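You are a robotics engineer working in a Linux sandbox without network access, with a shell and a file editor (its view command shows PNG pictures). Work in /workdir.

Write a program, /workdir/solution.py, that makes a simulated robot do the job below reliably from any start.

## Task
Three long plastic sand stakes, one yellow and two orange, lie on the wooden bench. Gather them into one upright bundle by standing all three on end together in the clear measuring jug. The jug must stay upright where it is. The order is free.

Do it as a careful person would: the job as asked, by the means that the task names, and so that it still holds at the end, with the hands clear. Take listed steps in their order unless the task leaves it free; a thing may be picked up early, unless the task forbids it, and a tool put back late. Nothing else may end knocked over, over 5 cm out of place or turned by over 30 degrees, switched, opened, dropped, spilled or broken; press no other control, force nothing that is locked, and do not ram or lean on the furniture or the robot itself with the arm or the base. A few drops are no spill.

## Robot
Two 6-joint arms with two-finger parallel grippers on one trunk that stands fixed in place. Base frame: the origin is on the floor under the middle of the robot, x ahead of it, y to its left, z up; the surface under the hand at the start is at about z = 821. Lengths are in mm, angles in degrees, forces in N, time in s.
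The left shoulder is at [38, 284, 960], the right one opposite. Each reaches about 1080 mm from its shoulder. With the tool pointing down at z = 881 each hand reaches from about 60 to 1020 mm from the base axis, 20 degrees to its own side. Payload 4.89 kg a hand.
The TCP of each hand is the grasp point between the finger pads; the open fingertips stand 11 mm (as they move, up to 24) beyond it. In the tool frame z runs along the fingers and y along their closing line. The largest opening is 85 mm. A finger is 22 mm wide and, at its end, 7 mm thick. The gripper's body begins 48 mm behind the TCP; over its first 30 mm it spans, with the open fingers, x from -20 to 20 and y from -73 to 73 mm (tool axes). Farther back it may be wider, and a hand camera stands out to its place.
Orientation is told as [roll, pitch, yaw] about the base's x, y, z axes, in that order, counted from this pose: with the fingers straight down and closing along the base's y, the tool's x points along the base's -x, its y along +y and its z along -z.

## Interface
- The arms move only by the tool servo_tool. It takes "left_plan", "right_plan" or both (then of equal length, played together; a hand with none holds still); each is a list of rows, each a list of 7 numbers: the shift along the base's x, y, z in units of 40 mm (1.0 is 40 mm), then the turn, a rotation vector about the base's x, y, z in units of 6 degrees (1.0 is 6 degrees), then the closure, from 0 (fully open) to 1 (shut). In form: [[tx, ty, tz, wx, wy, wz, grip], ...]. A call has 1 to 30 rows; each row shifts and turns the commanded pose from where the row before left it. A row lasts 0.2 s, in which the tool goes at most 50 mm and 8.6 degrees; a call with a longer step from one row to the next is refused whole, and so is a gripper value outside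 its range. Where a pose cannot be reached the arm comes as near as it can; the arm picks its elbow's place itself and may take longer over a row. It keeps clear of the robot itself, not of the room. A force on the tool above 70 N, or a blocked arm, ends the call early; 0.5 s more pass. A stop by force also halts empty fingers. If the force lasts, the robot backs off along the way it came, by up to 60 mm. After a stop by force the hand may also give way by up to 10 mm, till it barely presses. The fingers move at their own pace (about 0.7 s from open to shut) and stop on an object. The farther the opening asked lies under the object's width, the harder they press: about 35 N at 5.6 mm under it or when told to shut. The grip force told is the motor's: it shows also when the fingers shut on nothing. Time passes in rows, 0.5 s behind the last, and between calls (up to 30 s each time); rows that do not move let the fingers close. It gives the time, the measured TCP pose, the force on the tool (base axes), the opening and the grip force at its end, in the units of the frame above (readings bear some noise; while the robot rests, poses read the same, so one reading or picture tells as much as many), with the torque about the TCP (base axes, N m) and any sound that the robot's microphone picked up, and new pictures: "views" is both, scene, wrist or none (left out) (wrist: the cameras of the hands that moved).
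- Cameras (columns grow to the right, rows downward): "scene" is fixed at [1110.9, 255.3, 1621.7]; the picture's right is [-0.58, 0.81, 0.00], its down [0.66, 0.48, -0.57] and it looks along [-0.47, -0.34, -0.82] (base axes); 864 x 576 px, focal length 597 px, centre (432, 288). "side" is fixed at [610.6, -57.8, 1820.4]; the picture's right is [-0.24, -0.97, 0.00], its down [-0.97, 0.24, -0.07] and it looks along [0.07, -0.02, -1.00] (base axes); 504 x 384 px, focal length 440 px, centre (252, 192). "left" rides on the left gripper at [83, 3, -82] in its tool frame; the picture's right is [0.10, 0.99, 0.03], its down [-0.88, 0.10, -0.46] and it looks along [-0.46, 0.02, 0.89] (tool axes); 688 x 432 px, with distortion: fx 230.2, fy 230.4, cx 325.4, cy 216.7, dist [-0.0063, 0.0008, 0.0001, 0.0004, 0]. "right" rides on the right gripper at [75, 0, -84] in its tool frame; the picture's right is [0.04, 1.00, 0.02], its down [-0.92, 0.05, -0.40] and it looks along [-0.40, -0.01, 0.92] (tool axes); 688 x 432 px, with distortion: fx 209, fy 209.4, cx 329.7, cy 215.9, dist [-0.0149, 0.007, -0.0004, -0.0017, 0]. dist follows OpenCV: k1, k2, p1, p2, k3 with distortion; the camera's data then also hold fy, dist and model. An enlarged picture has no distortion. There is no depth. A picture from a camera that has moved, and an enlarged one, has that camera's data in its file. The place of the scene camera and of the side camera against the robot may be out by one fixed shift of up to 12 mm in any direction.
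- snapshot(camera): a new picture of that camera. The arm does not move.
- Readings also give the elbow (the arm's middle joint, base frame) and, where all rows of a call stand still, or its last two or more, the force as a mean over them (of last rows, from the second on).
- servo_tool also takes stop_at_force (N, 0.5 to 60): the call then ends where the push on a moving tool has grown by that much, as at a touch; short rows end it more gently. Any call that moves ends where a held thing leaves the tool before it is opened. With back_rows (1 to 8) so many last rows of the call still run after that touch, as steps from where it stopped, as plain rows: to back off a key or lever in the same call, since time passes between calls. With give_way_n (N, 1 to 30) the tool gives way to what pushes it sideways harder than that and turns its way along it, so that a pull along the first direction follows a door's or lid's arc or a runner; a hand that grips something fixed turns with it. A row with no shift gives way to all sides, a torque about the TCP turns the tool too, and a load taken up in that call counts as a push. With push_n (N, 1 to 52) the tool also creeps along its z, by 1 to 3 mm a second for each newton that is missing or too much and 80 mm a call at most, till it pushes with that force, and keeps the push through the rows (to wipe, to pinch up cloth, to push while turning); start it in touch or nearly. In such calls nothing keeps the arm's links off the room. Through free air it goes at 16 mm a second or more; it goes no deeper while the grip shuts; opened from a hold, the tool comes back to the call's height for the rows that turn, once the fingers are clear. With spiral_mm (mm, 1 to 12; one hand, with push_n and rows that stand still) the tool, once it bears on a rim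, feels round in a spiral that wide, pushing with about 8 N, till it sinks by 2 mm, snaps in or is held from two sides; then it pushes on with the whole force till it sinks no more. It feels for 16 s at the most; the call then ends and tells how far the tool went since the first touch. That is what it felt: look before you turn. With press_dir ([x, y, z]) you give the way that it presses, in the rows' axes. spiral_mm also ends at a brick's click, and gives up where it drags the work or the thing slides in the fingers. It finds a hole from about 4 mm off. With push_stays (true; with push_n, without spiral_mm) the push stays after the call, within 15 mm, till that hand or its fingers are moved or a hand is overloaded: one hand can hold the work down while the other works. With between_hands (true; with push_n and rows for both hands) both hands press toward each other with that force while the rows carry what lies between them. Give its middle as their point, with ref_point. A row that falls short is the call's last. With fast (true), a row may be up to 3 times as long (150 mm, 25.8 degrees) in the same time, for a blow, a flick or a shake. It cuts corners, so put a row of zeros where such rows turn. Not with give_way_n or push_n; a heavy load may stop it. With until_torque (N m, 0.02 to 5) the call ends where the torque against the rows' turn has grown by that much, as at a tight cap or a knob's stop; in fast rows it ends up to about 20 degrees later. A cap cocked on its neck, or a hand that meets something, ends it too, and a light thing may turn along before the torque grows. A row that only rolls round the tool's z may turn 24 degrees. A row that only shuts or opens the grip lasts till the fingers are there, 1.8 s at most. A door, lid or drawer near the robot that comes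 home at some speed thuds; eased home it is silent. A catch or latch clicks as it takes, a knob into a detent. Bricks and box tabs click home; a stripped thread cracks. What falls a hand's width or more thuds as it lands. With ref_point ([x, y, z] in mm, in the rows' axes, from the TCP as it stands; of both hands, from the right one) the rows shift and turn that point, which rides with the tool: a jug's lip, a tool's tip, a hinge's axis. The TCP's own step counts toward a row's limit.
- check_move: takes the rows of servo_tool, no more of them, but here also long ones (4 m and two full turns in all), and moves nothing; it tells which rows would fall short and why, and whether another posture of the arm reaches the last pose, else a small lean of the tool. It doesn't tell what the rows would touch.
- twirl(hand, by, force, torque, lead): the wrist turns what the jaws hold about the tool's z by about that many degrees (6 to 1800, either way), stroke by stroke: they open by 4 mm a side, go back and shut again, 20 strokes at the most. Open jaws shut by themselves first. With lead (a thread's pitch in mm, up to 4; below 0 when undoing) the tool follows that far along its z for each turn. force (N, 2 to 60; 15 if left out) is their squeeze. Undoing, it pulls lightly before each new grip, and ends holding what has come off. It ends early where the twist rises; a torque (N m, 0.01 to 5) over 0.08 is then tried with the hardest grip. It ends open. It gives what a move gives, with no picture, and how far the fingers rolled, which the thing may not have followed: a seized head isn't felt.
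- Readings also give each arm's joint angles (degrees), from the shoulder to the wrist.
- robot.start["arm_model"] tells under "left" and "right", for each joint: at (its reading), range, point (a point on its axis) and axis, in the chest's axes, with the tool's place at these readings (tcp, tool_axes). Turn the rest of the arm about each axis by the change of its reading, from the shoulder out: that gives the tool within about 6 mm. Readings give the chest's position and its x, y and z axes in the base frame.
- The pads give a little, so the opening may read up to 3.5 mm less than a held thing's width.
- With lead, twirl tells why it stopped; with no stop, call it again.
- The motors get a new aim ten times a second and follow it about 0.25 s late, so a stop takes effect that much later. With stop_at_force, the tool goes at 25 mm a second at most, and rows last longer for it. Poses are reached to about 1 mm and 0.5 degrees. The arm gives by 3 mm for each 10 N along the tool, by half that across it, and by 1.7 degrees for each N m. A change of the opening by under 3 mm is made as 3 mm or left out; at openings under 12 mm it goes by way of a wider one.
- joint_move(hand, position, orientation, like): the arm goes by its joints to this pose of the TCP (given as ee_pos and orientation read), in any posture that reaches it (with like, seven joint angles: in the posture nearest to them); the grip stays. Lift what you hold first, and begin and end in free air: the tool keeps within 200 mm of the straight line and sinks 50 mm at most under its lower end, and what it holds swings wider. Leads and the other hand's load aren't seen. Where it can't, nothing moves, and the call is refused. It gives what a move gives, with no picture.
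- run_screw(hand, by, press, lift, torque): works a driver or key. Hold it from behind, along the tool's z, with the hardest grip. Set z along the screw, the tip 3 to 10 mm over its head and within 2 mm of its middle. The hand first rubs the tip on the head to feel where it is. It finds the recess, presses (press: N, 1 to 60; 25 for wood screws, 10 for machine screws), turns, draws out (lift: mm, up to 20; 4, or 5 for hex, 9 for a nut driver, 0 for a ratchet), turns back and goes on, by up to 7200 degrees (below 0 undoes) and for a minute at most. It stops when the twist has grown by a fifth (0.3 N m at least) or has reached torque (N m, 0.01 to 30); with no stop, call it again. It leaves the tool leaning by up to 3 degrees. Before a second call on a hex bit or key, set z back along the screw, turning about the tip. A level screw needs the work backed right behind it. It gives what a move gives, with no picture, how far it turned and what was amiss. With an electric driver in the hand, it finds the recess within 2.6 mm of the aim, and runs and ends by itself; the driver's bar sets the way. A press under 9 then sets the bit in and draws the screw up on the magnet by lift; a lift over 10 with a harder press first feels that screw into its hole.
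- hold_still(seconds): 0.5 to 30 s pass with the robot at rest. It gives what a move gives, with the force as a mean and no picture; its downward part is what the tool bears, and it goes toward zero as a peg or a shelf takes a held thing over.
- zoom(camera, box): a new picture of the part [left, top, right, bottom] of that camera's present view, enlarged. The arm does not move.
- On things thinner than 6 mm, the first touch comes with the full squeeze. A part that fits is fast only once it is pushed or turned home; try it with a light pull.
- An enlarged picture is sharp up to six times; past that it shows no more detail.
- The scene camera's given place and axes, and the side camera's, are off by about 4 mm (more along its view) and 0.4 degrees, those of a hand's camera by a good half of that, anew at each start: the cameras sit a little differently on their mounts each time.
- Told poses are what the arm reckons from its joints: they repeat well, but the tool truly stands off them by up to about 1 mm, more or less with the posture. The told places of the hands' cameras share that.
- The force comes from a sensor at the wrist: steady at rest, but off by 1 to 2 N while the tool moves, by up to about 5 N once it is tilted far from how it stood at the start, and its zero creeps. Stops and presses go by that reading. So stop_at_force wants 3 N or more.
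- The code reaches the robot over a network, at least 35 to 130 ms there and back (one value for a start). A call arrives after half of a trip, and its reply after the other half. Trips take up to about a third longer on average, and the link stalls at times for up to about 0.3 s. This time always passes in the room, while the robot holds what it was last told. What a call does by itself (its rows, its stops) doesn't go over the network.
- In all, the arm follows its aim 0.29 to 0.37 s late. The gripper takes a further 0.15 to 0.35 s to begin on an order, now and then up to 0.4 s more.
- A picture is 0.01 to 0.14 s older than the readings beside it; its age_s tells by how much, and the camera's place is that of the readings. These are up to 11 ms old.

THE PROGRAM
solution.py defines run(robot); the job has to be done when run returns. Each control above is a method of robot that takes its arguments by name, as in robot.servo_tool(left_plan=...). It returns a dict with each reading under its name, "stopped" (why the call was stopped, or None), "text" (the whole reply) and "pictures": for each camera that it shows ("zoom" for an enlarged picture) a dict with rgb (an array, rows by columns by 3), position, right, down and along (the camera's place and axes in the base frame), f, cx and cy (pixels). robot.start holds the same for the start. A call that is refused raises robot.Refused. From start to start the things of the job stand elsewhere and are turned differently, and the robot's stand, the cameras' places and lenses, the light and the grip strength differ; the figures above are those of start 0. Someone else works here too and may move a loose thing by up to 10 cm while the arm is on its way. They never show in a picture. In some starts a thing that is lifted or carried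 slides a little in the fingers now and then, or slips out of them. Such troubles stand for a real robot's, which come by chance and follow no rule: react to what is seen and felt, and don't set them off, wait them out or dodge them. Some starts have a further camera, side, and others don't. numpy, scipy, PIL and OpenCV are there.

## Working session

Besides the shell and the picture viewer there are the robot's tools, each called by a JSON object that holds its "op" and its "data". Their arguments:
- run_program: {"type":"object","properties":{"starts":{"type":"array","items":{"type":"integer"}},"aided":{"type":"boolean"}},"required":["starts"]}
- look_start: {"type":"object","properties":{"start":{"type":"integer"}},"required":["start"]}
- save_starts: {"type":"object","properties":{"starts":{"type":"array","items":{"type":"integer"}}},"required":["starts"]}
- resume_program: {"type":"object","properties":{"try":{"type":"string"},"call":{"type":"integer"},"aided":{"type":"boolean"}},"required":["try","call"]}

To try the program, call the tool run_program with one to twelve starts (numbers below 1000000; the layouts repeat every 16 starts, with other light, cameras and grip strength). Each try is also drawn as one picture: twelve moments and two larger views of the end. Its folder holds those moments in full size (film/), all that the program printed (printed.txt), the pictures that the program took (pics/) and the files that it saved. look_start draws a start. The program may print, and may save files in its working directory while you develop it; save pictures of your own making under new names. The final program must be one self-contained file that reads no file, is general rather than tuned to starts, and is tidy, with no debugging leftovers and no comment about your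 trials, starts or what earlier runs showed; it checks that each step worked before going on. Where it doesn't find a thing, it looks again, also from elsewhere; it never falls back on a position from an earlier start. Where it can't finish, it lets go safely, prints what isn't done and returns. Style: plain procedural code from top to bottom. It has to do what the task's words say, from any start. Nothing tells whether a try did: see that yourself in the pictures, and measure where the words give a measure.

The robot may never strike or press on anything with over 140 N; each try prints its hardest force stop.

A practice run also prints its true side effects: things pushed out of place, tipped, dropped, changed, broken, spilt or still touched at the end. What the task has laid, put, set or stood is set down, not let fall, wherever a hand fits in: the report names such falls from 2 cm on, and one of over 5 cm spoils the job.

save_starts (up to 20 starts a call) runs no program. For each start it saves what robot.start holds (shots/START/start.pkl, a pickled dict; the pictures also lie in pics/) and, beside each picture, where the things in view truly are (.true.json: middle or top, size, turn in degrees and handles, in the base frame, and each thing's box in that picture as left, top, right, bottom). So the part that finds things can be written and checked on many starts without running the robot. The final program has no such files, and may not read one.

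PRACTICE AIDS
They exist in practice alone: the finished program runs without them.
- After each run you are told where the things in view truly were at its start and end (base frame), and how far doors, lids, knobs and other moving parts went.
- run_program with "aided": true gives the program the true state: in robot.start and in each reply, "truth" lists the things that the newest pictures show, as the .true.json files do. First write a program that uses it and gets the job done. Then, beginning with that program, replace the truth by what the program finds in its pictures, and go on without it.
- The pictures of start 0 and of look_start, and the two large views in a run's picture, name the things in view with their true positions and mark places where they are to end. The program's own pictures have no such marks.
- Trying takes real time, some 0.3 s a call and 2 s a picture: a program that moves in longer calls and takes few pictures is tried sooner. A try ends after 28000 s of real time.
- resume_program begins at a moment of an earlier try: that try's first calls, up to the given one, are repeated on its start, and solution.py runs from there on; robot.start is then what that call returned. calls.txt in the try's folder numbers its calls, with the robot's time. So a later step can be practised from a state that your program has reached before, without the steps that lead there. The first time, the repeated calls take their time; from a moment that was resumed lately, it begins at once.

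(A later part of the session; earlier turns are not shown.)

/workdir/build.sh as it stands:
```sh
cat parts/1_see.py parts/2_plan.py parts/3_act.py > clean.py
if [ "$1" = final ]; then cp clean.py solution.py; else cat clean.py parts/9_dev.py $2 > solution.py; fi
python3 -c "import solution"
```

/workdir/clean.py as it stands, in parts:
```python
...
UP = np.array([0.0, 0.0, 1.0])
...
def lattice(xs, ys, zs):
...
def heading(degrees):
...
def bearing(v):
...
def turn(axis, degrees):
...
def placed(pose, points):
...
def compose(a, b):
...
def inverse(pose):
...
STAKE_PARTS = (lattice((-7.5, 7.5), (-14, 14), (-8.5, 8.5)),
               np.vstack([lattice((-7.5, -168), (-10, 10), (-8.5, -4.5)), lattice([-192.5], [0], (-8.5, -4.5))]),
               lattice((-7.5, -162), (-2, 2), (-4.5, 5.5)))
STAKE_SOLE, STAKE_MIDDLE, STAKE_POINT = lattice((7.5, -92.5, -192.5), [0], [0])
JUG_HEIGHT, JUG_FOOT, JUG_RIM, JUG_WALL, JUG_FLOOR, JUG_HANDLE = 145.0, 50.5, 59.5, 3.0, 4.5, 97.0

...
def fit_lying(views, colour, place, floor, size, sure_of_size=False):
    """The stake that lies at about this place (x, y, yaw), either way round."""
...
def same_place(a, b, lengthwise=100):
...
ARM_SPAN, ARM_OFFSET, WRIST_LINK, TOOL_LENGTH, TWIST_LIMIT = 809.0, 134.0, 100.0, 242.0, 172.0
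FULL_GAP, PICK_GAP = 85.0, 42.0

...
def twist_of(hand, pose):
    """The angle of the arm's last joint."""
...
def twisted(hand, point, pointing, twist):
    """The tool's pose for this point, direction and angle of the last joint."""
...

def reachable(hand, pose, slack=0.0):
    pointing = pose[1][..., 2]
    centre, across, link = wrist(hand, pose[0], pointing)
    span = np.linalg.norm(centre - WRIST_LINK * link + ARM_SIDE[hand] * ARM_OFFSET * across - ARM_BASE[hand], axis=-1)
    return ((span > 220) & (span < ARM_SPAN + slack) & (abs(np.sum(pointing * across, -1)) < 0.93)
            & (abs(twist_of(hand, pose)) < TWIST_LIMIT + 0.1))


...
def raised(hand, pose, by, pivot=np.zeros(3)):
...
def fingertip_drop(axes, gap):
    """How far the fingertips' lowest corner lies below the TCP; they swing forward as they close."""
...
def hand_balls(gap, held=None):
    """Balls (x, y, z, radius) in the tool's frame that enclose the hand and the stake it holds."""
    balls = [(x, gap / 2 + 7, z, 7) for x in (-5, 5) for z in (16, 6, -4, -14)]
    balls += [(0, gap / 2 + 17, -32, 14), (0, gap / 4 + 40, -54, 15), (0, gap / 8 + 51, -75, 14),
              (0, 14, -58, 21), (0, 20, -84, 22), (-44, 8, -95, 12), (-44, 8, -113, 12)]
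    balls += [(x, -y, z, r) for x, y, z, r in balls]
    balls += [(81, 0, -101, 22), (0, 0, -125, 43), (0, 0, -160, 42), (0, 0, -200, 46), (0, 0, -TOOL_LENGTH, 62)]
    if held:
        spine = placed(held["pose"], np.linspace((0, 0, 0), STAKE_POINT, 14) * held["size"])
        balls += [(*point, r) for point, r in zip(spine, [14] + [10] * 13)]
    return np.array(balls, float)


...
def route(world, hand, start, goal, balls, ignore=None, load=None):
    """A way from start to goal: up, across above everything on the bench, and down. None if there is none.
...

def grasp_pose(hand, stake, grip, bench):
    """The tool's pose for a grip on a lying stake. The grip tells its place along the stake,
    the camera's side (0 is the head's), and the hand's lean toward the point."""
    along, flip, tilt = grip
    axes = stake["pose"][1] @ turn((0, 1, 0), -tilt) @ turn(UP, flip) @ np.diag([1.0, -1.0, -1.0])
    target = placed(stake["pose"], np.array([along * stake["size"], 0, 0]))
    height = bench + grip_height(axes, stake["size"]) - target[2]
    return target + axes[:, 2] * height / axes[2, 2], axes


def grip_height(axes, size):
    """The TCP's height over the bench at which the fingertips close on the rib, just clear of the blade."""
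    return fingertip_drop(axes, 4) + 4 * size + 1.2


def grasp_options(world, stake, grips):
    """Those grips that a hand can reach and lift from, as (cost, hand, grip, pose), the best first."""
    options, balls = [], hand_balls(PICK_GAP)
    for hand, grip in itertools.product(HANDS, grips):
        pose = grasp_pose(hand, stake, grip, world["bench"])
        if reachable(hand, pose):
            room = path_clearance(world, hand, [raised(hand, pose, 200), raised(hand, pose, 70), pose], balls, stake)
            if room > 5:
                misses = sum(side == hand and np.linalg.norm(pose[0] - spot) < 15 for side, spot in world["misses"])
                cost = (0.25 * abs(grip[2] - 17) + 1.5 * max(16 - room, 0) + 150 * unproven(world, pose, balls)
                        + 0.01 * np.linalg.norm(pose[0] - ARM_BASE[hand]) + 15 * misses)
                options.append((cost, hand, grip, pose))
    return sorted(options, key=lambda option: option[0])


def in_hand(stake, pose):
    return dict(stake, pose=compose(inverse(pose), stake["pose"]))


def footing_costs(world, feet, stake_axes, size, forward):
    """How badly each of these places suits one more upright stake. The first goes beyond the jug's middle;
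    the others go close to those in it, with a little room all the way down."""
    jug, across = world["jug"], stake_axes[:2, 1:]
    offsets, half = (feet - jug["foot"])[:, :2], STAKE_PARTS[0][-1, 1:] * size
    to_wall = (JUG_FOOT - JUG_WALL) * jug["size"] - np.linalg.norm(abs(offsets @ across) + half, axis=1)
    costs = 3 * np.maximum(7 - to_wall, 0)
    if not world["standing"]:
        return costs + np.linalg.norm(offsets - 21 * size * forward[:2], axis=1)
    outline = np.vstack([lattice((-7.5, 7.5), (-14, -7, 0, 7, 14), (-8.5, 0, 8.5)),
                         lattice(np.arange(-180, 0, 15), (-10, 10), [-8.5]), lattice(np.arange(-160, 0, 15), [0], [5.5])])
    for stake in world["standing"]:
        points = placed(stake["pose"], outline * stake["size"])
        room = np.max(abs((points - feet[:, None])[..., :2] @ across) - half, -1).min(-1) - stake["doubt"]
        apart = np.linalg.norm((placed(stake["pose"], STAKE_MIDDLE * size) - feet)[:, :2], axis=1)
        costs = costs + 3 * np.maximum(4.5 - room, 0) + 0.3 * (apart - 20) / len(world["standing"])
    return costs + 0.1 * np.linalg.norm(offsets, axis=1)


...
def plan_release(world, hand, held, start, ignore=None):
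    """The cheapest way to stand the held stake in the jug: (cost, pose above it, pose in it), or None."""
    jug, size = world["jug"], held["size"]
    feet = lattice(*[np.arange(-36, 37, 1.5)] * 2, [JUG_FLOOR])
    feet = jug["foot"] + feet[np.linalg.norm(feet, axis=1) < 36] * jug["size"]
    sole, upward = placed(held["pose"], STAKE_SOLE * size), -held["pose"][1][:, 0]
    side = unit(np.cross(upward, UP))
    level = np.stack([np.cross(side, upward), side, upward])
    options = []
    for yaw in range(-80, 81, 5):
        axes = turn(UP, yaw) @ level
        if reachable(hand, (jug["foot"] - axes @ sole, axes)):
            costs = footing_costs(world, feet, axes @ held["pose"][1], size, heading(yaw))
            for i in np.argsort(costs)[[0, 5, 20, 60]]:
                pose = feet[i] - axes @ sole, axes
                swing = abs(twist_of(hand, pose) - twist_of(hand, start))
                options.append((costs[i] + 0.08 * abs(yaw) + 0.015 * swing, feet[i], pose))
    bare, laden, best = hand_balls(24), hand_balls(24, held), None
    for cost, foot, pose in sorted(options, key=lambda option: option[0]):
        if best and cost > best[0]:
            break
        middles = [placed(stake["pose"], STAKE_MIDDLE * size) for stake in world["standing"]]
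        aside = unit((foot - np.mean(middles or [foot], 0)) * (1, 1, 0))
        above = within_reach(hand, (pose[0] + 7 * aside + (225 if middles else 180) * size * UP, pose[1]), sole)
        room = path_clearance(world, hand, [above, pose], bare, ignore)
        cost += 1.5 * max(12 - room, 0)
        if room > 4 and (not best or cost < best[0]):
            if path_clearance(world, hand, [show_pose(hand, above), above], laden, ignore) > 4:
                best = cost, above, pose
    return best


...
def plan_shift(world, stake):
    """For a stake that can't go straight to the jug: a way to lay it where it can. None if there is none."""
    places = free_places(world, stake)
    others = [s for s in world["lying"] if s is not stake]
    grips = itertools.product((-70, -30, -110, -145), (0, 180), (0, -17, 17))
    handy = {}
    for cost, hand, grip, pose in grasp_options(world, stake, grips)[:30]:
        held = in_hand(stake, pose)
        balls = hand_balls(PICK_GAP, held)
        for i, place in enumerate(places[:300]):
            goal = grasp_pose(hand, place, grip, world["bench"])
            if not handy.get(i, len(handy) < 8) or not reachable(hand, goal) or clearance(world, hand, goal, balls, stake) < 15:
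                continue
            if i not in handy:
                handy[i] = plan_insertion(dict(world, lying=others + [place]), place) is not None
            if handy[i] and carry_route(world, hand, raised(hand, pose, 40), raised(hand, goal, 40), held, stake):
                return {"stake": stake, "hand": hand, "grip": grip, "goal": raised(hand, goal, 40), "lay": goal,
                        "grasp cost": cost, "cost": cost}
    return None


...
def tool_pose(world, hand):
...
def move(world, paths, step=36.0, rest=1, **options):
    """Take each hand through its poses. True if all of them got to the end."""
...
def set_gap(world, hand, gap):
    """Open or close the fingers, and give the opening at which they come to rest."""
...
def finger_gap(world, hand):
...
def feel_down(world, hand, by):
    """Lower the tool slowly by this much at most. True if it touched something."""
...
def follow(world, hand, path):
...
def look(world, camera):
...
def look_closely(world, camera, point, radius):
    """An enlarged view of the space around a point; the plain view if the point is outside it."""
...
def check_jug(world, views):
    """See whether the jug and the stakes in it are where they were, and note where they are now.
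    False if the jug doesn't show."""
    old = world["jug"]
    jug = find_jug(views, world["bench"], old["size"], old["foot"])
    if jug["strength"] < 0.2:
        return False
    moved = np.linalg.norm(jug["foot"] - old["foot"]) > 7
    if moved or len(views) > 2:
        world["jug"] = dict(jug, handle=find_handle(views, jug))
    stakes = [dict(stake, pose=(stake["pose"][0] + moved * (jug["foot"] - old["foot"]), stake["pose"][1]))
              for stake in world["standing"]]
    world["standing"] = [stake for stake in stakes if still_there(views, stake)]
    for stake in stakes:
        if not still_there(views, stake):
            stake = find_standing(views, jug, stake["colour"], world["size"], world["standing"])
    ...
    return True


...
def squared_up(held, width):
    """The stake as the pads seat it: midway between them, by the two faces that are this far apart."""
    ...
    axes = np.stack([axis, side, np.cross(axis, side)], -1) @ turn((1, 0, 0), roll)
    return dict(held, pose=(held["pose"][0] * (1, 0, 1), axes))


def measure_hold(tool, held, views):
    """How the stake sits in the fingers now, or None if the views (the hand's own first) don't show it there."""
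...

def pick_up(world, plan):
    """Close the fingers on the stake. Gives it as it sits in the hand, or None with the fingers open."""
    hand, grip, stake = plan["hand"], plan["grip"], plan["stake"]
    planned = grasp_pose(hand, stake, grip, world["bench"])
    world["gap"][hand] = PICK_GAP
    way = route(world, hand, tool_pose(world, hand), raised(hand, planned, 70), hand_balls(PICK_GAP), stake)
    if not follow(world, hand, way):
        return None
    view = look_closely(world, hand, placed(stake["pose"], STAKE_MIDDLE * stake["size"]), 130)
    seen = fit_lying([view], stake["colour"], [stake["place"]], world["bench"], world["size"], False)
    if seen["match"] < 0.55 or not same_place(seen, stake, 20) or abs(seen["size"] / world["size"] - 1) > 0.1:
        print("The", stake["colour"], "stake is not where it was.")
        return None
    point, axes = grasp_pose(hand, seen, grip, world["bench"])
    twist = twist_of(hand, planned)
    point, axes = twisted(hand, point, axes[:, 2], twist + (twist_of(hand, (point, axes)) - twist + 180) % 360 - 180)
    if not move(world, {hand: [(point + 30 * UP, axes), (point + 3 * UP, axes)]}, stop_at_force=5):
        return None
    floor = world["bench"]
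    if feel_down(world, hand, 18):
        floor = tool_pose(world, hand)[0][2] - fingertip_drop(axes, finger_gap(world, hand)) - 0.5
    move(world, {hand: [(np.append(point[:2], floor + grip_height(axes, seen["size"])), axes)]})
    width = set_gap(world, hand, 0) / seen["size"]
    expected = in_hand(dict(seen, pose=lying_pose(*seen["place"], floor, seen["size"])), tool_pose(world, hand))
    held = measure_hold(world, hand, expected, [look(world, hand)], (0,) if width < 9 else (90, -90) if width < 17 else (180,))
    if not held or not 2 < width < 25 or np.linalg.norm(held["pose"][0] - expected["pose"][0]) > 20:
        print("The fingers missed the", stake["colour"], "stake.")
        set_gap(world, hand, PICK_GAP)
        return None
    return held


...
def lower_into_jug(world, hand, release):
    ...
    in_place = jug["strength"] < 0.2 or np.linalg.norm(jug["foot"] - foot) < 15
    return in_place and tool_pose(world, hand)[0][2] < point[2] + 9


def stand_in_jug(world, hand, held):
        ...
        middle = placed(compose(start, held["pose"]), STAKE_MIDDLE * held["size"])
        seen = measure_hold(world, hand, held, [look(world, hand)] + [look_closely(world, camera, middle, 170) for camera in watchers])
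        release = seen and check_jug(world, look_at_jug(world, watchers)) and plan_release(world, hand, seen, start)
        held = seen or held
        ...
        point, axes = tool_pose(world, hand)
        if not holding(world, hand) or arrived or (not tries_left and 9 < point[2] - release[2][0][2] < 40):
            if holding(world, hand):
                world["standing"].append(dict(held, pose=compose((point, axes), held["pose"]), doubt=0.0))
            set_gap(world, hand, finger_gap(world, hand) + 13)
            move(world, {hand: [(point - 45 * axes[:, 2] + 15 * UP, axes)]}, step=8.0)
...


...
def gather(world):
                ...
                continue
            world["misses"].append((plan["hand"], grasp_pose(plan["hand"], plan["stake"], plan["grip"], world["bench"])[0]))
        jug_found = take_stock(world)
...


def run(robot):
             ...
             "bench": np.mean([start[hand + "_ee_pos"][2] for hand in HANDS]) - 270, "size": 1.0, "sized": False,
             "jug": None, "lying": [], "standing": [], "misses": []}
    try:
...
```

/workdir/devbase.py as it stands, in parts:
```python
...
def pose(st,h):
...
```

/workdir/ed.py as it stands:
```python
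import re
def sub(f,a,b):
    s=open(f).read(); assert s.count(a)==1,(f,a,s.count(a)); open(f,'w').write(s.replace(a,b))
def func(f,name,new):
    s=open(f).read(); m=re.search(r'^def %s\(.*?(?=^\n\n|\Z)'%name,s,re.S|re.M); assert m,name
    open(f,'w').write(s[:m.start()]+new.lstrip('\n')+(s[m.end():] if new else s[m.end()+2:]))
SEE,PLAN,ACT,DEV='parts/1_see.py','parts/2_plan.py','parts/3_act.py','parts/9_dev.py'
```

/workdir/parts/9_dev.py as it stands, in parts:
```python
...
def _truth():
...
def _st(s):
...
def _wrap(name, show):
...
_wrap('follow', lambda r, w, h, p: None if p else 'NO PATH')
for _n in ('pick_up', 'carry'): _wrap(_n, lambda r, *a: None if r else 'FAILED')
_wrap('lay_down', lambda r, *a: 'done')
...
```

```bash
cd /workdir && python3 - <<'E'
from ed import *
sub(PLAN,'FULL_GAP, PICK_GAP = 85.0, 42.0','FULL_GAP, PICK_GAP, LET_GO = 85.0, 42.0, 12.0')
sub(PLAN,'''    balls = [(x, gap / 2 + 7, z, 7) for x in (-5, 5) for z in (16, 6, -4, -14)]
''','''    balls = [(x, gap / 2 + y, z, r) for x in (-6, 6) for y, z, r in ((3, 18, 6), (4, 8, 6), (6, -3, 7), (8, -14, 8))]
''')
sub(PLAN,'4 * size + 1.2','4 * size + 1.6')
func(PLAN,'grasp_pose','''
def grasp_pose(stake, grip):
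    """The tool's pose for a grip on a lying stake, with the fingertips at its rib, just clear of the blade.
    The grip tells its place along the stake, the camera's side (0 is the head's), and the hand's lean toward the point."""
    along, flip, tilt = grip
    axes = stake["pose"][1] @ turn((0, 1, 0), -tilt) @ turn(UP, flip) @ np.diag([1.0, -1.0, -1.0])
    target = np.append(placed(stake["pose"], np.array([along * stake["size"], 0, 0]))[:2], stake["floor"] + 8.5 * stake["size"])
    height = stake["floor"] + 4 * stake["size"] + 1.6 + fingertip_drop(axes, 4)
    return target + axes[:, 2] * (height - target[2]) / axes[2, 2], axes
''')
func(PLAN,'grip_height','')
sub(PLAN,'grasp_pose(hand, stake, grip, world["bench"])','grasp_pose(stake, grip)')
sub(PLAN,'grasp_pose(hand, place, grip, world["bench"])','grasp_pose(place, grip)')
func(PLAN,'in_hand','''
def in_hand(stake, pose):
    return dict(stake, pose=compose(inverse(pose), stake["pose"]), width=4 * stake["size"])


def settled(held):
    """The pose, in the tool's frame, that a stake takes when let go. It is set down leaning a little
    toward its blade, since from the other side it would rock over."""
    sole, rock = STAKE_SOLE * held["size"], turn((0, 1, 0), 1.3)
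    return compose(held["pose"], (sole - rock @ sole, rock))
''')
func(PLAN,'footing_costs','''
def footing_costs(world, feet, stake_axes, size, yaw):
    """How badly each of these places suits one more upright stake from a hand that points toward yaw.
    Two go side by side beyond the jug's middle and the third before them, each with a little room all the way down."""
    jug, across = world["jug"], stake_axes[:2, 1:]
    offsets, half = (feet - jug["foot"])[:, :2], STAKE_PARTS[0][-1, 1:] * size
    slots = (lattice([9], (-17, 17), [0]) if len(world["standing"]) < 2 else lattice([-14], [0], [0])) @ turn(UP, -yaw)
    to_slot = np.linalg.norm(offsets[:, None] - slots[:, :2] * size, axis=-1).min(-1)
    to_wall = (JUG_FOOT - JUG_WALL) * jug["size"] - np.linalg.norm(abs(offsets @ across) + half, axis=1)
    costs = 0.4 * to_slot + 3 * np.maximum(7 - to_wall, 0)
    outline = np.vstack([lattice((-7.5, 7.5), (-14, -7, 0, 7, 14), (-8.5, 0, 8.5)),
                         lattice(np.arange(-180, 0, 15), (-10, 10), [-8.5]), lattice(np.arange(-160, 0, 15), [0], [5.5])])
    for stake in world["standing"]:
        points = placed(stake["pose"], outline * stake["size"])
        room = np.max(abs((points - feet[:, None])[..., :2] @ across) - half, -1).min(-1) - stake["doubt"]
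        costs = costs + 3 * np.maximum(5.5 - room, 0)
    return costs
''')
sub(PLAN,'''    feet = lattice(*[np.arange(-36, 37, 1.5)] * 2, [JUG_FLOOR])
    feet = jug["foot"] + feet[np.linalg.norm(feet, axis=1) < 36] * jug["size"]
    sole, upward = placed(held["pose"], STAKE_SOLE * size), -held["pose"][1][:, 0]
''','''    feet = lattice(*[np.arange(-36, 37, 1.5)] * 2, [JUG_FLOOR])
    feet = np.append(jug["foot"][:2], held["floor"]) + feet[np.linalg.norm(feet, axis=1) < 36] * jug["size"]
    upright = settled(held)
    sole, upward = placed(upright, STAKE_SOLE * size), -upright[1][:, 0]
''')
sub(PLAN,'axes @ held["pose"][1], size, heading(yaw))','axes @ upright[1], size, yaw)')
sub(PLAN,'[[0, 5, 20, 60]]','[[0, 1, 2, 5, 10, 20, 40, 70, 110]]')
sub(PLAN,'bare, laden, best = hand_balls(24), hand_balls(24, held), None','bare, laden, best = hand_balls(held["width"] + LET_GO), hand_balls(24, held), None')
sub(PLAN,'''        cost += 1.5 * max(12 - room, 0)
        if room > 4 and''','''        cost += 1.5 * max(8 - room, 0)
        if room > 3 and''')
sub(SEE,'145.0, 50.5, 59.5, 3.0, 4.5, 97.0','145.0, 50.5, 59.5, 3.0, 4.0, 97.0')
sub(ACT,'return dict(held, pose=(held["pose"][0] * (1, 0, 1), axes))','return dict(held, pose=(held["pose"][0] * (1, 0, 1), axes), width=width)')
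sub(ACT,'''    moved = np.linalg.norm(jug["foot"] - old["foot"]) > 7
''','''    moved = np.linalg.norm(jug["foot"] - old["foot"]) > (8 if len(views) > 2 else 12)
''')
func(ACT,'pick_up','''
def pick_up(world, plan):
    """Close the fingers on the stake. Gives it as it sits in the hand, or None with the fingers open."""
    hand, grip, stake = plan["hand"], plan["grip"], plan["stake"]
    planned = grasp_pose(stake, grip)
    world["gap"][hand] = PICK_GAP
    way = route(world, hand, tool_pose(world, hand), raised(hand, planned, 70), hand_balls(PICK_GAP), stake)
    if not follow(world, hand, way):
        return None
    view = look_closely(world, hand, placed(stake["pose"], STAKE_MIDDLE * stake["size"]), 130)
    seen = fit_lying([view], stake["colour"], stake["place"], world["felt"] or world["bench"], world["size"])
    reversed_ = seen["pose"][1][:, 0] @ stake["pose"][1][:, 0] < 0
    if seen["match"] < 0.6 or reversed_ or not same_place(seen, stake, 25) or abs(seen["size"] / world["size"] - 1) > 0.13:
        print("The", stake["colour"], "stake is not where it was.")
        return None
    point, axes = like(hand, grasp_pose(seen, grip), planned)
    if not move(world, {hand: [(point + 30 * UP, axes), (point + 3 * UP, axes)]}, stop_at_force=5):
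        return None
    if feel_down(world, hand, 18):
        floor = tool_pose(world, hand)[0][2] - fingertip_drop(axes, finger_gap(world, hand)) - 0.5
        seen = fit_lying([view], stake["colour"], seen["place"], floor, seen["size"])
    if same_place(seen, stake, 30) and seen["pose"][1][:, 0] @ stake["pose"][1][:, 0] > 0:
        move(world, {hand: [(grasp_pose(seen, grip)[0], axes)]})
        if 2 < set_gap(world, hand, 0) < 25 * seen["size"]:
            world["felt"], world["size"] = seen["floor"], (world["size"] + 2 * seen["size"]) / 3
            return in_hand(seen, tool_pose(world, hand))
    print("The fingers missed the", stake["colour"], "stake.")
    set_gap(world, hand, PICK_GAP)
    return None
''')
sub(PLAN,'''def reachable(''','''def like(hand, pose, model):
    """The pose, or the nearest to it that the last joint reaches from the model's without going the long way round."""
    twist = twist_of(hand, model)
    return twisted(hand, pose[0], pose[1][:, 2], twist + (twist_of(hand, pose) - twist + 180) % 360 - 180)


def reachable(''')
sub(ACT,'''        seen = measure_hold(world, hand, held, [look(world, hand)] + [look_closely(world, camera, middle, 170) for camera in watchers])
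''','''        views = [look(world, hand)] + [look_closely(world, camera, middle, 170) for camera in watchers]
        seen = measure_hold(start, squared_up(held, finger_gap(world, hand)), views)
''')
sub(ACT,'compose((point, axes), held["pose"]), doubt','compose((point, axes), settled(held)), doubt')
sub(ACT,'finger_gap(world, hand) + 13','finger_gap(world, hand) + LET_GO')
sub(ACT,'< point[2] + 9','< point[2] + 7')
sub(ACT,'and 9 < point[2]','and 7 < point[2]')
sub(ACT,'grasp_pose(plan["hand"], plan["stake"], plan["grip"], world["bench"])[0]','grasp_pose(plan["stake"], plan["grip"])[0]')
sub(ACT,'"jug": None,','"felt": None, "jug": None,')
s=open(DEV).read()
import re
s=re.sub(r"_wrap\('measure_hold'.*\n",lambda m:"""_wrap('measure_hold', lambda r, tool, held, *a: (r and 'd%s pitch %.1f gap %.1f %s' % (r['pose'][0] - held['pose'][0], np.degrees(np.cross(held['pose'][1][:, 0], r['pose'][1][:, 0])[1]), held['width'], _st(dict(r, pose=compose(tool, r['pose'])))) or 'NONE') + '\\n     TRUE ' + _truth())\n""",s)
s=s.replace("for _n in ('pick_up', 'carry'): _wrap(_n, lambda r, *a: None if r else 'FAILED')","for _n in ('pick_up', 'carry'): _wrap(_n, lambda r, *a: None if r else 'FAILED\\n     TRUE ' + _truth())\n_wrap('plan_release', lambda r, *a: len(a) == 4 and (r and 'cost %.1f yaw %.0f' % (r[0], bearing(r[2][1][:, 2])) or 'NONE'))")
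open(DEV,'w').write(s)
E
sh build.sh; cat t_plan.py; python3 -c "
from clean import *
print(turn((0,1,0),1.3)@[-1,0,0])"
```

```text
import sys,time
from clean import *
import clean
from util import truth
np.set_printoptions(precision=0, suppress=True, linewidth=200)
clean.unproven=lambda *a:0
def sim(st,jug,verbose=True):
    z=st[0]['foot_top_z'][0]; S=st[0]['size'][0]/200
    w={'bench':z,'size':S,'jug':{'foot':np.array([*jug['top'][:2],z]),'size':S,'handle':jug['yaw']},'standing':[],'misses':[]}
    w['watched']=w['jug']['foot']
    w['lying']=[{'colour':'o','size':S,'place':np.array([*t['centre'][:2],t['yaw']]),'pose':lying_pose(*t['centre'][:2],t['yaw'],z,S)} for t in st]
    o=''
    while w['lying']:
        t0=time.time()
        ps=[p for p in (plan_insertion(w,s) for s in w['lying']) if p]
        if not ps: o+=' STUCK %s'%[s['place'] for s in w['lying']]; break
        p=min(ps,key=lambda p:p['cost']); h=p['hand']; s=p['stake']
        g=grasp_pose(h,s,p['grip'],z); held=in_hand(s,g)
        if not route(w,h,watch_pose(w,h),raised(h,g,70),hand_balls(PICK_GAP),s): o+=' NOROUTE'
        w['lying']=[x for x in w['lying'] if x is not s]
        c,above,pose=plan_release(w,h,held,g)
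        sp=compose(pose,held['pose']); room=clearance(w,h,pose,hand_balls(24))
        w['standing'].append({'size':S,'pose':sp,'doubt':0})
        o+='\n   %s %s cost %.0f/%.0f twist %.0f>%.0f foot %s heading %.0f room %.0f t%.1f'%(h,p['grip'][1:],p['grasp cost'],p['cost'],twist_of(h,g),twist_of(h,pose),(sp[0]-w['jug']['foot'])[:2],bearing(pose[1][:,2]),room,time.time()-t0)
    return o
if __name__=='__main__':
    for s in map(int,sys.argv[1:]): print(s,sim(*truth(s)))
[-0.99974261  0.          0.02268733]
```

```bash
cd /workdir && sed -i "s/grasp_pose(h,s,p\['grip'\],z)/grasp_pose(s,p['grip'])/; s/'colour':'o',/'colour':'o','floor':z,/; s/compose(pose,held\['pose'\])/compose(pose,settled(held))/; s/hand_balls(24)/hand_balls(16)/" t_plan.py && nproc && (seq 0 15 | xargs -P 4 -n 4 sh -c 'OMP_NUM_THREADS=1 python3 t_plan.py "$@"' _ )
```

```text
2
12 
   left (0, 17) cost 6/8 twist -121>-15 foot [  8. -15.] heading 0 room 13 t2.0
   left (0, 17) cost 8/9 twist -3>-14 foot [ 7. 18.] heading 0 room 8 t2.7
   left (0, 10) cost 10/12 twist 36>-10 foot [-15.   0.] heading 0 room 10 t2.2
13 
   left (180, 17) cost 7/8 twist 161>168 foot [  9. -17.] heading 0 room 23 t2.0
   right (0, 17) cost 8/8 twist -19>5 foot [ 8. 19.] heading 5 room 10 t2.2 STUCK [array([741.,  62., 161.])]
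14 
   left (180, 17) cost 6/8 twist 64>171 foot [  9. -16.] heading 0 room 20 t2.5
   left (0, 17) cost 6/9 twist -171>-8 foot [ 9. 17.] heading 0 room 8 t5.4
   right (0, 17) cost 7/9 twist -96>13 foot [-14.   0.] heading 0 room 10 t3.5
15 
   right (0, 17) cost 7/9 twist 137>8 foot [ 8. 15.] heading 0 room 19 t2.0
   left (180, 17) cost 7/11 twist -9>168 foot [ 10. -18.] heading 0 room 8 t3.5
   left (0, 10) cost 10/11 twist 10>-7 foot [-14.   0.] heading 0 room 9 t2.0
8 
   left (0, 17) cost 6/8 twist -101>-9 foot [  9. -16.] heading 0 room 8 t2.3
   left (0, 17) cost 7/10 twist 110>-8 foot [ 9. 17.] heading 0 room 8 t5.2
   right (0, 17) cost 8/10 twist 85>12 foot [-14.   0.] heading 0 room 10 t4.4
9 
   right (0, 17) cost 7/8 twist 69>11 foot [ 8. 15.] heading 0 room 19 t1.7
   left (0, 17) cost 8/10 twist 75>-6 foot [  7. -18.] heading -5 room 8 t3.7
   left (180, 17) cost 7/11 twist 1>172 foot [-14.   1.] heading 0 room 9 t3.3
10 
   right (0, 17) cost 6/7 twist 64>5 foot [10. 18.] heading 0 room 24 t1.8
   left (0, 17) cost 7/9 twist -122>-15 foot [ 10. -19.] heading 0 room 12 t3.1
   left (0, 10) cost 10/10 twist -5>-10 foot [-15.   0.] heading 0 room 10 t1.7
11 
   left (0, 17) cost 6/8 twist -108>-14 foot [  9. -17.] heading 0 room 23 t2.0
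   left (0, 17) cost 6/8 twist 118>-13 foot [ 9. 19.] heading 0 room 11 t3.0
   right (0, 17) cost 7/9 twist -77>7 foot [-14.   0.] heading 0 room 10 t1.9
0 
   left (0, 17) cost 7/8 twist -78>-10 foot [  8. -15.] heading 0 room 12 t2.2
   right (0, 17) cost 8/9 twist 41>7 foot [10. 18.] heading 0 room 8 t5.2
   left (0, 17) cost 8/10 twist 117>-10 foot [-14.   0.] heading 0 room 9 t5.2
1 
   left (0, 17) cost 6/8 twist -76>-16 foot [  9. -16.] heading 0 room 20 t2.0
   right (0, 17) cost 8/8 twist 17>6 foot [ 9. 17.] heading 0 room 8 t4.0
   left (0, 17) cost 7/9 twist -75>-16 foot [-14.   0.] heading 0 room 10 t3.8
2 
   left (0, 17) cost 7/8 twist -68>-13 foot [  9. -16.] heading 0 room 19 t1.7
   right (0, 17) cost 7/9 twist -85>9 foot [ 9. 17.] heading 0 room 8 t3.1
   left (0, 17) cost 8/10 twist 76>-13 foot [-14.   0.] heading 0 room 10 t2.9
3 
   left (0, 17) cost 8/8 twist -38>-8 foot [  9. -16.] heading 0 room 15 t1.3
   right (0, 17) cost 8/9 twist 53>12 foot [ 9. 17.] heading 0 room 8 t2.3
   left (0, 17) cost 8/9 twist 37>-8 foot [-14.   0.] heading 0 room 10 t1.6
4 
   right (0, 17) cost 6/8 twist -78>2 foot [  9. -16.] heading 0 room 19 t1.9
   left (180, 17) cost 7/9 twist 50>166 foot [ 9. 17.] heading 0 room 8 t4.3
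   right (0, 17) cost 7/10 twist -139>3 foot [-14.   0.] heading 0 room 10 t4.0
5 
   right (180, 17) cost 7/9 twist -60>-169 foot [ 9. 17.] heading 0 room 22 t2.5
   left (0, 17) cost 6/9 twist 142>-10 foot [  9. -18.] heading 0 room 10 t5.1
   left (0, 17) cost 7/10 twist 166>-10 foot [-14.   0.] heading 0 room 10 t4.3
6 
   left (0, 17) cost 7/8 twist 96>-7 foot [ 8. 15.] heading 0 room 19 t2.3
   right (0, 17) cost 8/10 twist 119>11 foot [  7. -18.] heading -5 room 9 t5.5
   left (0, 17) cost 7/10 twist -164>-8 foot [-14.   1.] heading 0 room 9 t3.7
7 
   right (0, 17) cost 6/8 twist 95>11 foot [10. 18.] heading 0 room 23 t1.3
   left (0, 17) cost 7/9 twist -124>-10 foot [ 10. -19.] heading 0 room 12 t2.2
   left (0, 17) cost 7/10 twist 168>-10 foot [-14.   0.] heading 0 room 11 t2.0
```

{"op": "run_program", "data": {"starts": [0,1,2,3,4,5,6,7], "aided": true}}

```text
start 0: the program ran to its end; ended at 239 s after 176 calls; force stops 0; side effects: none; picture: runs/017_start0/film.png
truly, at the start (base frame, mm): sand stake middle [784.0, -345.0, 829.0], turned 126.0 degrees; jug top [893.0, -62.0, 826.0], turned -179.0 degrees; recycling stand middle [-1177.0, -562.0, 327.0], turned 174.0 degrees; sand stake middle [830.0, 138.0, 829.0], turned 45.0 degrees; sand stake middle [706.0, 171.0, 829.0], turned -100.0 degrees; clothes peg jaw middle [891.0, -340.0, 833.0], turned to -0.0 degrees (shut 0.0, open 13.0); clothes peg middle [891.0, -335.0, 827.0], turned 90.0 degrees; clothes peg jaw middle [925.0, -351.0, 833.0], turned to -0.0 degrees (shut 0.0, open 13.0); clothes peg middle [923.0, -348.0, 827.0], turned 120.0 degrees; clothes peg jaw middle [938.0, -327.0, 833.0], turned to -0.0 degrees (shut 0.0, open 13.0); clothes peg middle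 [941.0, -331.0, 827.0], turned -61.0 degrees; rechargeable cell middle [930.0, -450.0, 831.0], turned -96.0 degrees; peg tray middle [951.0, -351.0, 832.0], turned -96.0 degrees; rechargeable cell middle [927.0, -476.0, 831.0], turned -96.0 degrees; battery drawer middle [825.0, -272.0, 712.0], slid to 0.0 (shut 0.0, open 335.0); rechargeable cell middle [924.0, -501.0, 831.0], turned -96.0 degrees
truly, at the end (base frame, mm): sand stake middle [901.0, -85.0, 919.0], turned -4.0 degrees; jug top [893.0, -62.0, 826.0], turned -180.0 degrees; recycling stand middle [-1177.0, -562.0, 327.0], turned 174.0 degrees; sand stake middle [898.0, -55.0, 919.0], turned -4.0 degrees; sand stake middle [872.0, -65.0, 918.0], turned -4.0 degrees; yellow wind-up lantern light button middle [912.0, -619.0, 957.0], slid to -0.0 (shut 0.0, open 3.0); clothes peg jaw middle [891.0, -340.0, 833.0], turned to -0.0 degrees (shut 0.0, open 13.0); clothes peg middle [891.0, -335.0, 827.0], turned 90.0 degrees; yellow wind-up lantern bail middle [943.0, -622.0, 944.0], turned to -0.0 degrees (shut 0.0, open 90.0); wind-up lantern crank middle [864.0, -613.0, 862.0], turned to -0.0 degrees (shut 0.0, open 360.0); clothes peg jaw middle [925.0, -351.0, 833.0], turned to -0.0 degrees (shut 0.0, open 13.0); rechargeable cell middle [930.0, -450.0, 831.0], turned -96.0 degrees; clothes peg middle [923.0, -348.0, 827.0], turned 120.0 degrees; rechargeable cell middle [927.0, -476.0, 831.0], turned -96.0 degrees; wind-up lantern middle [912.0, -619.0, 887.0], turned -96.0 degrees; rechargeable cell middle [924.0, -501.0, 831.0], turned -96.0 degrees
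truly, parts that move: clothes peg jaw turns from 0 (shut) to 13 (open) degrees: -0 at the start, -0 to -0 on the way, -0 at the end; clothes peg jaw turns from 0 (shut) to 13 (open) degrees: -0 at the start, -0 to -0 on the way, -0 at the end; clothes peg jaw turns from 0 (shut) to 13 (open) degrees: -0 at the start, -0 to -0 on the way, -0 at the end; battery drawer slides from 0 (shut) to 335 (open) mm: 0 at the start, 0 to 0 on the way, 0 at the end; yellow wind-up lantern light button slides from 0 (shut) to 3 (open) mm: -0 at the start, -0 to -0 on the way, -0 at the end; wind-up lantern crank turns from 0 (shut) to 360 (open) degrees: -0 at the start, -0 to -0 on the way, -0 at the end; yellow wind-up lantern bail turns from 0 (shut) to 90 (open) degrees: -0 at the start, -0 to -0 on the way, -0 at the end; red camp lantern light button slides from 0 (shut) to 3 (open) mm: -0 at the start, -0 to -0 on the way, -0 at the end
The fingers missed the orange stake.
The orange stake didn't reach the floor of the jug.
All three stakes stand in the jug.

start 1: the program ran to its end; ended at 282 s after 204 calls; force stops 0; side effects: none; picture: runs/017_start1/film.png
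truly, at the start (base frame, mm): sand stake middle [784.0, -425.0, 859.0], turned 148.0 degrees; jug top [742.0, -150.0, 855.0], turned 136.0 degrees; sand stake middle [775.0, 208.0, 859.0], turned -100.0 degrees; sand stake middle [685.0, 241.0, 859.0], turned -95.0 degrees; measuring jug middle [732.0, -140.0, 921.0], turned 136.0 degrees; clothes peg jaw middle [899.0, -262.0, 865.0], turned to -0.0 degrees (shut 0.0, open 13.0); clothes peg middle [898.0, -256.0, 858.0], turned 98.0 degrees; clothes peg jaw middle [936.0, -268.0, 865.0], turned to -0.0 degrees (shut 0.0, open 13.0); clothes peg middle [933.0, -264.0, 858.0], turned 129.0 degrees; clothes peg jaw middle [945.0, -240.0, 865.0], turned to -0.0 degrees (shut 0.0, open 13.0); rechargeable cell middle [955.0, -368.0, 862.0], turned -88.0 degrees; clothes peg middle [949.0, -244.0, 858.0], turned -53.0 degrees; soap bar middle [894.0, 285.0, 889.0], turned -177.0 degrees; yellow wind-up lantern light button middle [962.0, -544.0, 992.0], slid to -0.0 (shut 0.0, open 3.0); rechargeable cell middle [956.0, -395.0, 862.0], turned -88.0 degrees; wind-up lantern crank middle [912.0, -546.0, 893.0], turned to -0.0 degrees (shut 0.0, open 360.0)
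truly, at the end (base frame, mm): sand stake middle [718.0, -149.0, 951.0], turned -174.0 degrees; jug top [742.0, -150.0, 855.0], turned 136.0 degrees; sand stake middle [745.0, -129.0, 951.0], turned -157.0 degrees; sand stake middle [747.0, -166.0, 951.0], turned -49.0 degrees
truly, parts that move: clothes peg jaw turns from 0 (shut) to 13 (open) degrees: -0 at the start, -0 to -0 on the way, -0 at the end; clothes peg jaw turns from 0 (shut) to 13 (open) degrees: -0 at the start, -0 to -0 on the way, -0 at the end; clothes peg jaw turns from 0 (shut) to 13 (open) degrees: -0 at the start, -0 to -0 on the way, -0 at the end; yellow wind-up lantern light button slides from 0 (shut) to 3 (open) mm: -0 at the start, -0 to -0 on the way, -0 at the end; wind-up lantern crank turns from 0 (shut) to 360 (open) degrees: -0 at the start, -0 to -0 on the way, 0 at the end; yellow wind-up lantern bail turns from 0 (shut) to 90 (open) degrees: -0 at the start, -0 to -0 on the way, -0 at the end; red camp lantern light button slides from 0 (shut) to 3 (open) mm: -0 at the start, -0 to -0 on the way, -0 at the end; red camp lantern bail turns from 0 (shut) to 90 (open) degrees: -0 at the start, -0 to -0 on the way, -0 at the end
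The orange stake slipped out of the fingers.
The orange stake didn't reach the floor of the jug.
The orange stake didn't reach the floor of the jug.
The yellow stake didn't reach the floor of the jug.
All three stakes stand in the jug.

start 2: the program ran to its end; ended at 275 s after 176 calls; force stops 0; side effects: none; picture: runs/017_start2/film.png
truly, at the start (base frame, mm): sand stake middle [719.0, -291.0, 831.0], turned -84.0 degrees; jug top [759.0, -59.0, 826.0], turned -2.0 degrees; sand stake middle [770.0, 311.0, 831.0], turned -99.0 degrees; sand stake middle [866.0, 370.0, 831.0], turned 100.0 degrees; measuring jug middle [773.0, -59.0, 891.0], turned -2.0 degrees; clothes peg jaw middle [975.0, -242.0, 835.0], turned to -0.0 degrees (shut 0.0, open 13.0); clothes peg middle [974.0, -238.0, 829.0], turned 98.0 degrees; battery drawer middle [899.0, -183.0, 712.0], slid to 0.0 (shut 0.0, open 340.0); clothes peg jaw middle [1011.0, -249.0, 835.0], turned to -0.0 degrees (shut 0.0, open 13.0); clothes peg middle [1008.0, -245.0, 829.0], turned 128.0 degrees
truly, at the end (base frame, mm): sand stake middle [746.0, -60.0, 921.0], turned 180.0 degrees; jug top [759.0, -59.0, 826.0], turned -2.0 degrees; sand stake middle [768.0, -43.0, 921.0], turned -171.0 degrees; sand stake middle [770.0, -77.0, 921.0], turned -180.0 degrees
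truly, parts that move: clothes peg jaw turns from 0 (shut) to 13 (open) degrees: -0 at the start, -0 to -0 on the way, -0 at the end; battery drawer slides from 0 (shut) to 340 (open) mm: 0 at the start, 0 to 0 on the way, 0 at the end; clothes peg jaw turns from 0 (shut) to 13 (open) degrees: -0 at the start, -0 to -0 on the way, -0 at the end; clothes peg jaw turns from 0 (shut) to 13 (open) degrees: -0 at the start, -0 to -0 on the way, -0 at the end; yellow wind-up lantern light button slides from 0 (shut) to 3 (open) mm: -0 at the start, -0 to -0 on the way, -0 at the end; wind-up lantern crank turns from 0 (shut) to 360 (open) degrees: -0 at the start, -0 to -0 on the way, -0 at the end; red camp lantern light button slides from 0 (shut) to 3 (open) mm: -0 at the start, -0 to -0 on the way, -0 at the end; yellow wind-up lantern bail turns from 0 (shut) to 90 (open) degrees: -0 at the start, -0 to -0 on the way, -0 at the end
All three stakes stand in the jug.

start 3: the program ran to its end; ended at 358 s after 229 calls; force stops 0; side effects: none; picture: runs/017_start3/film.png
truly, at the start (base frame, mm): sand stake middle [810.0, -280.0, 837.0], turned 118.0 degrees; jug top [823.0, 63.0, 833.0], turned -161.0 degrees; recycling stand middle [-1028.0, -808.0, 328.0], turned -174.0 degrees; sand stake middle [789.0, 262.0, 837.0], turned 133.0 degrees; sand stake middle [770.0, 558.0, 837.0], turned -112.0 degrees; measuring jug middle [810.0, 59.0, 898.0], turned -161.0 degrees
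truly, at the end (base frame, mm): sand stake middle [808.0, 67.0, 927.0], turned 16.0 degrees; jug top [823.0, 63.0, 833.0], turned -161.0 degrees; recycling stand middle [-1028.0, -808.0, 328.0], turned -174.0 degrees; sand stake middle [832.0, 46.0, 927.0], turned 18.0 degrees; sand stake middle [831.0, 79.0, 927.0], turned -172.0 degrees
truly, parts that move: clothes peg jaw turns from 0 (shut) to 13 (open) degrees: -0 at the start, -0 to -0 on the way, -0 at the end; yellow wind-up lantern light button slides from 0 (shut) to 3 (open) mm: -0 at the start, -0 to -0 on the way, -0 at the end; wind-up lantern crank turns from 0 (shut) to 360 (open) degrees: -0 at the start, -0 to -0 on the way, -0 at the end; red camp lantern light button slides from 0 (shut) to 3 (open) mm: -0 at the start, -0 to -0 on the way, -0 at the end; clothes peg jaw turns from 0 (shut) to 13 (open) degrees: -0 at the start, -0 to -0 on the way, -0 at the end; clothes peg jaw turns from 0 (shut) to 13 (open) degrees: -0 at the start, -0 to -0 on the way, -0 at the end; clothes peg jaw turns from 0 (shut) to 13 (open) degrees: -0 at the start, -0 to -0 on the way, -0 at the end; yellow wind-up lantern bail turns from 0 (shut) to 90 (open) degrees: -0 at the start, -0 to -0 on the way, -0 at the end
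The fingers missed the orange stake.
The yellow stake slipped out of the fingers.
The yellow stake slipped out of the fingers.
All three stakes stand in the jug.

start 4: the program ran to its end; ended at 223 s after 156 calls; force stops 0; side effects: none; picture: runs/017_start4/film.png
truly, at the start (base frame, mm): sand stake middle [661.0, -401.0, 844.0], turned -100.0 degrees; jug top [831.0, -205.0, 841.0], turned 169.0 degrees; recycling stand middle [-1227.0, -614.0, 336.0], turned 174.0 degrees; sand stake middle [747.0, -56.0, 844.0], turned -18.0 degrees; sand stake middle [734.0, 184.0, 844.0], turned -51.0 degrees
truly, at the end (base frame, mm): sand stake middle [843.0, -226.0, 935.0], turned -5.0 degrees; jug top [830.0, -204.0, 841.0], turned 170.0 degrees; recycling stand middle [-1227.0, -614.0, 336.0], turned 174.0 degrees; sand stake middle [831.0, -189.0, 935.0], turned -5.0 degrees; sand stake middle [811.0, -208.0, 935.0], turned -6.0 degrees; yellow wind-up lantern light button middle [893.0, -682.0, 975.0], slid to -0.0 (shut 0.0, open 3.0); wind-up lantern crank middle [844.0, -677.0, 878.0], turned to 0.0 degrees (shut 0.0, open 360.0); yellow wind-up lantern bail middle [924.0, -686.0, 961.0], turned to -0.0 degrees (shut 0.0, open 90.0); wind-up lantern middle [893.0, -682.0, 904.0], turned -96.0 degrees
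truly, parts that move: yellow wind-up lantern light button slides from 0 (shut) to 3 (open) mm: -0 at the start, -0 to -0 on the way, -0 at the end; yellow wind-up lantern bail turns from 0 (shut) to 90 (open) degrees: -0 at the start, -0 to -0 on the way, -0 at the end; wind-up lantern crank turns from 0 (shut) to 360 (open) degrees: 0 at the start, 0 to 0 on the way, 0 at the end; clothes peg jaw turns from 0 (shut) to 13 (open) degrees: -0 at the start, -0 to -0 on the way, -0 at the end; red camp lantern light button slides from 0 (shut) to 3 (open) mm: -0 at the start, -0 to -0 on the way, -0 at the end; clothes peg jaw turns from 0 (shut) to 13 (open) degrees: -0 at the start, -0 to -0 on the way, -0 at the end; clothes peg jaw turns from 0 (shut) to 13 (open) degrees: -0 at the start, -0 to -0 on the way, -0 at the end; clothes peg jaw turns from 0 (shut) to 13 (open) degrees: -0 at the start, -0 to -0 on the way, -0 at the end
The yellow stake slipped out of the fingers.
All three stakes stand in the jug.

start 5: the program ran to its end; ended at 395 s after 244 calls; force stops 1, the hardest at 70 N; side effects: none; picture: runs/017_start5/film.png
truly, at the start (base frame, mm): sand stake middle [784.0, -367.0, 903.0], turned 45.0 degrees; jug top [757.0, 14.0, 899.0], turned -21.0 degrees; recycling stand middle [-1258.0, -808.0, 352.0], turned -178.0 degrees; sand stake middle [766.0, 199.0, 903.0], turned 5.0 degrees; sand stake middle [746.0, 308.0, 903.0], turned 34.0 degrees; measuring jug middle [771.0, 9.0, 969.0], turned -21.0 degrees
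truly, at the end (base frame, mm): sand stake middle [766.0, -1.0, 1001.0], turned 154.0 degrees; jug top [757.0, 14.0, 899.0], turned -21.0 degrees; recycling stand middle [-1258.0, -808.0, 352.0], turned -178.0 degrees; sand stake middle [741.0, 11.0, 1001.0], turned 161.0 degrees; sand stake middle [767.0, 27.0, 1001.0], turned -173.0 degrees
truly, parts that move: clothes peg jaw turns from 0 (shut) to 13 (open) degrees: -0 at the start, -0 to -0 on the way, -0 at the end; yellow wind-up lantern light button slides from 0 (shut) to 3 (open) mm: -0 at the start, -0 to -0 on the way, -0 at the end; wind-up lantern crank turns from 0 (shut) to 360 (open) degrees: -0 at the start, -0 to -0 on the way, -0 at the end; red camp lantern light button slides from 0 (shut) to 3 (open) mm: -0 at the start, -0 to -0 on the way, -0 at the end; yellow wind-up lantern bail turns from 0 (shut) to 90 (open) degrees: -0 at the start, -0 to -0 on the way, -0 at the end; clothes peg jaw turns from 0 (shut) to 13 (open) degrees: -0 at the start, -0 to -0 on the way, -0 at the end; clothes peg jaw turns from 0 (shut) to 13 (open) degrees: -0 at the start, -0 to -0 on the way, -0 at the end; clothes peg jaw turns from 0 (shut) to 13 (open) degrees: -0 at the start, -0 to -0 on the way, -0 at the end
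The yellow stake slipped out of the fingers.
The fingers missed the orange stake.
The orange stake slipped out of the fingers.
All three stakes stand in the jug.

start 6: the program ran to its end; ended at 185 s after 131 calls; force stops 0; side effects: none; picture: runs/017_start6/film.png
truly, at the start (base frame, mm): sand stake middle [729.0, -7.0, 824.0], turned 75.0 degrees; jug top [888.0, 16.0, 821.0], turned 155.0 degrees; recycling stand middle [-1101.0, -692.0, 320.0], turned -179.0 degrees; sand stake middle [783.0, 221.0, 824.0], turned -19.0 degrees; sand stake middle [704.0, 382.0, 824.0], turned 81.0 degrees; measuring jug middle [875.0, 22.0, 885.0], turned 155.0 degrees
truly, at the end (base frame, mm): sand stake middle [894.0, -12.0, 915.0], turned -6.0 degrees; jug top [889.0, 16.0, 821.0], turned 155.0 degrees; sand stake middle [889.0, 30.0, 915.0], turned -6.0 degrees; sand stake middle [867.0, 14.0, 914.0], turned -9.0 degrees
truly, parts that move: clothes peg jaw turns from 0 (shut) to 13 (open) degrees: -0 at the start, -0 to -0 on the way, -0 at the end; clothes peg jaw turns from 0 (shut) to 13 (open) degrees: -0 at the start, -0 to -0 on the way, -0 at the end; clothes peg jaw turns from 0 (shut) to 13 (open) degrees: -0 at the start, -0 to -0 on the way, -0 at the end; yellow wind-up lantern light button slides from 0 (shut) to 3 (open) mm: -0 at the start, -0 to -0 on the way, -0 at the end; red camp lantern light button slides from 0 (shut) to 3 (open) mm: -0 at the start, -0 to -0 on the way, -0 at the end; wind-up lantern crank turns from 0 (shut) to 360 (open) degrees: -0 at the start, -0 to -0 on the way, -0 at the end; red camp lantern bail turns from 0 (shut) to 90 (open) degrees: -0 at the start, -0 to -0 on the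 way, -0 at the end; yellow wind-up lantern bail turns from 0 (shut) to 90 (open) degrees: -0 at the start, -0 to -0 on the way, -0 at the end
All three stakes stand in the jug.

start 7: the program ran to its end; ended at 281 s after 183 calls; force stops 0; side effects: none; picture: runs/017_start7/film.png
truly, at the start (base frame, mm): sand stake middle [720.0, -340.0, 960.0], turned 68.0 degrees; jug top [769.0, 25.0, 955.0], turned -83.0 degrees; sand stake middle [799.0, 206.0, 960.0], turned 4.0 degrees; sand stake middle [803.0, 381.0, 960.0], turned -40.0 degrees; measuring jug middle [771.0, 10.0, 1029.0], turned -83.0 degrees
truly, at the end (base frame, mm): sand stake middle [752.0, 15.0, 1062.0], turned 106.0 degrees; jug top [769.0, 25.0, 955.0], turned -83.0 degrees; sand stake middle [777.0, 0.0, 1062.0], turned -180.0 degrees; sand stake middle [777.0, 36.0, 1062.0], turned -180.0 degrees
truly, parts that move: clothes peg jaw turns from 0 (shut) to 13 (open) degrees: -0 at the start, -0 to -0 on the way, -0 at the end; yellow wind-up lantern light button slides from 0 (shut) to 3 (open) mm: -0 at the start, -0 to -0 on the way, -0 at the end; wind-up lantern crank turns from 0 (shut) to 360 (open) degrees: -0 at the start, -0 to -0 on the way, -0 at the end; yellow wind-up lantern bail turns from 0 (shut) to 90 (open) degrees: -0 at the start, -0 to -0 on the way, -0 at the end; token drawer slides from 0 (shut) to 385 (open) mm: 0 at the start, 0 to 0 on the way, 0 at the end; capsule drawer slides from 0 (shut) to 428 (open) mm: 0 at the start, 0 to 0 on the way, 0 at the end; laundry scale tare button slides from 0 (shut) to 3 (open) mm: -0 at the start, -0 to -0 on the way, -0 at the end; clothes peg jaw turns from 0 (shut) to 13 (open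) degrees: -0 at the start, -0 to -0 on the way, -0 at the end
The fingers missed the orange stake.
The yellow stake is not where it was.
All three stakes stand in the jug.
```

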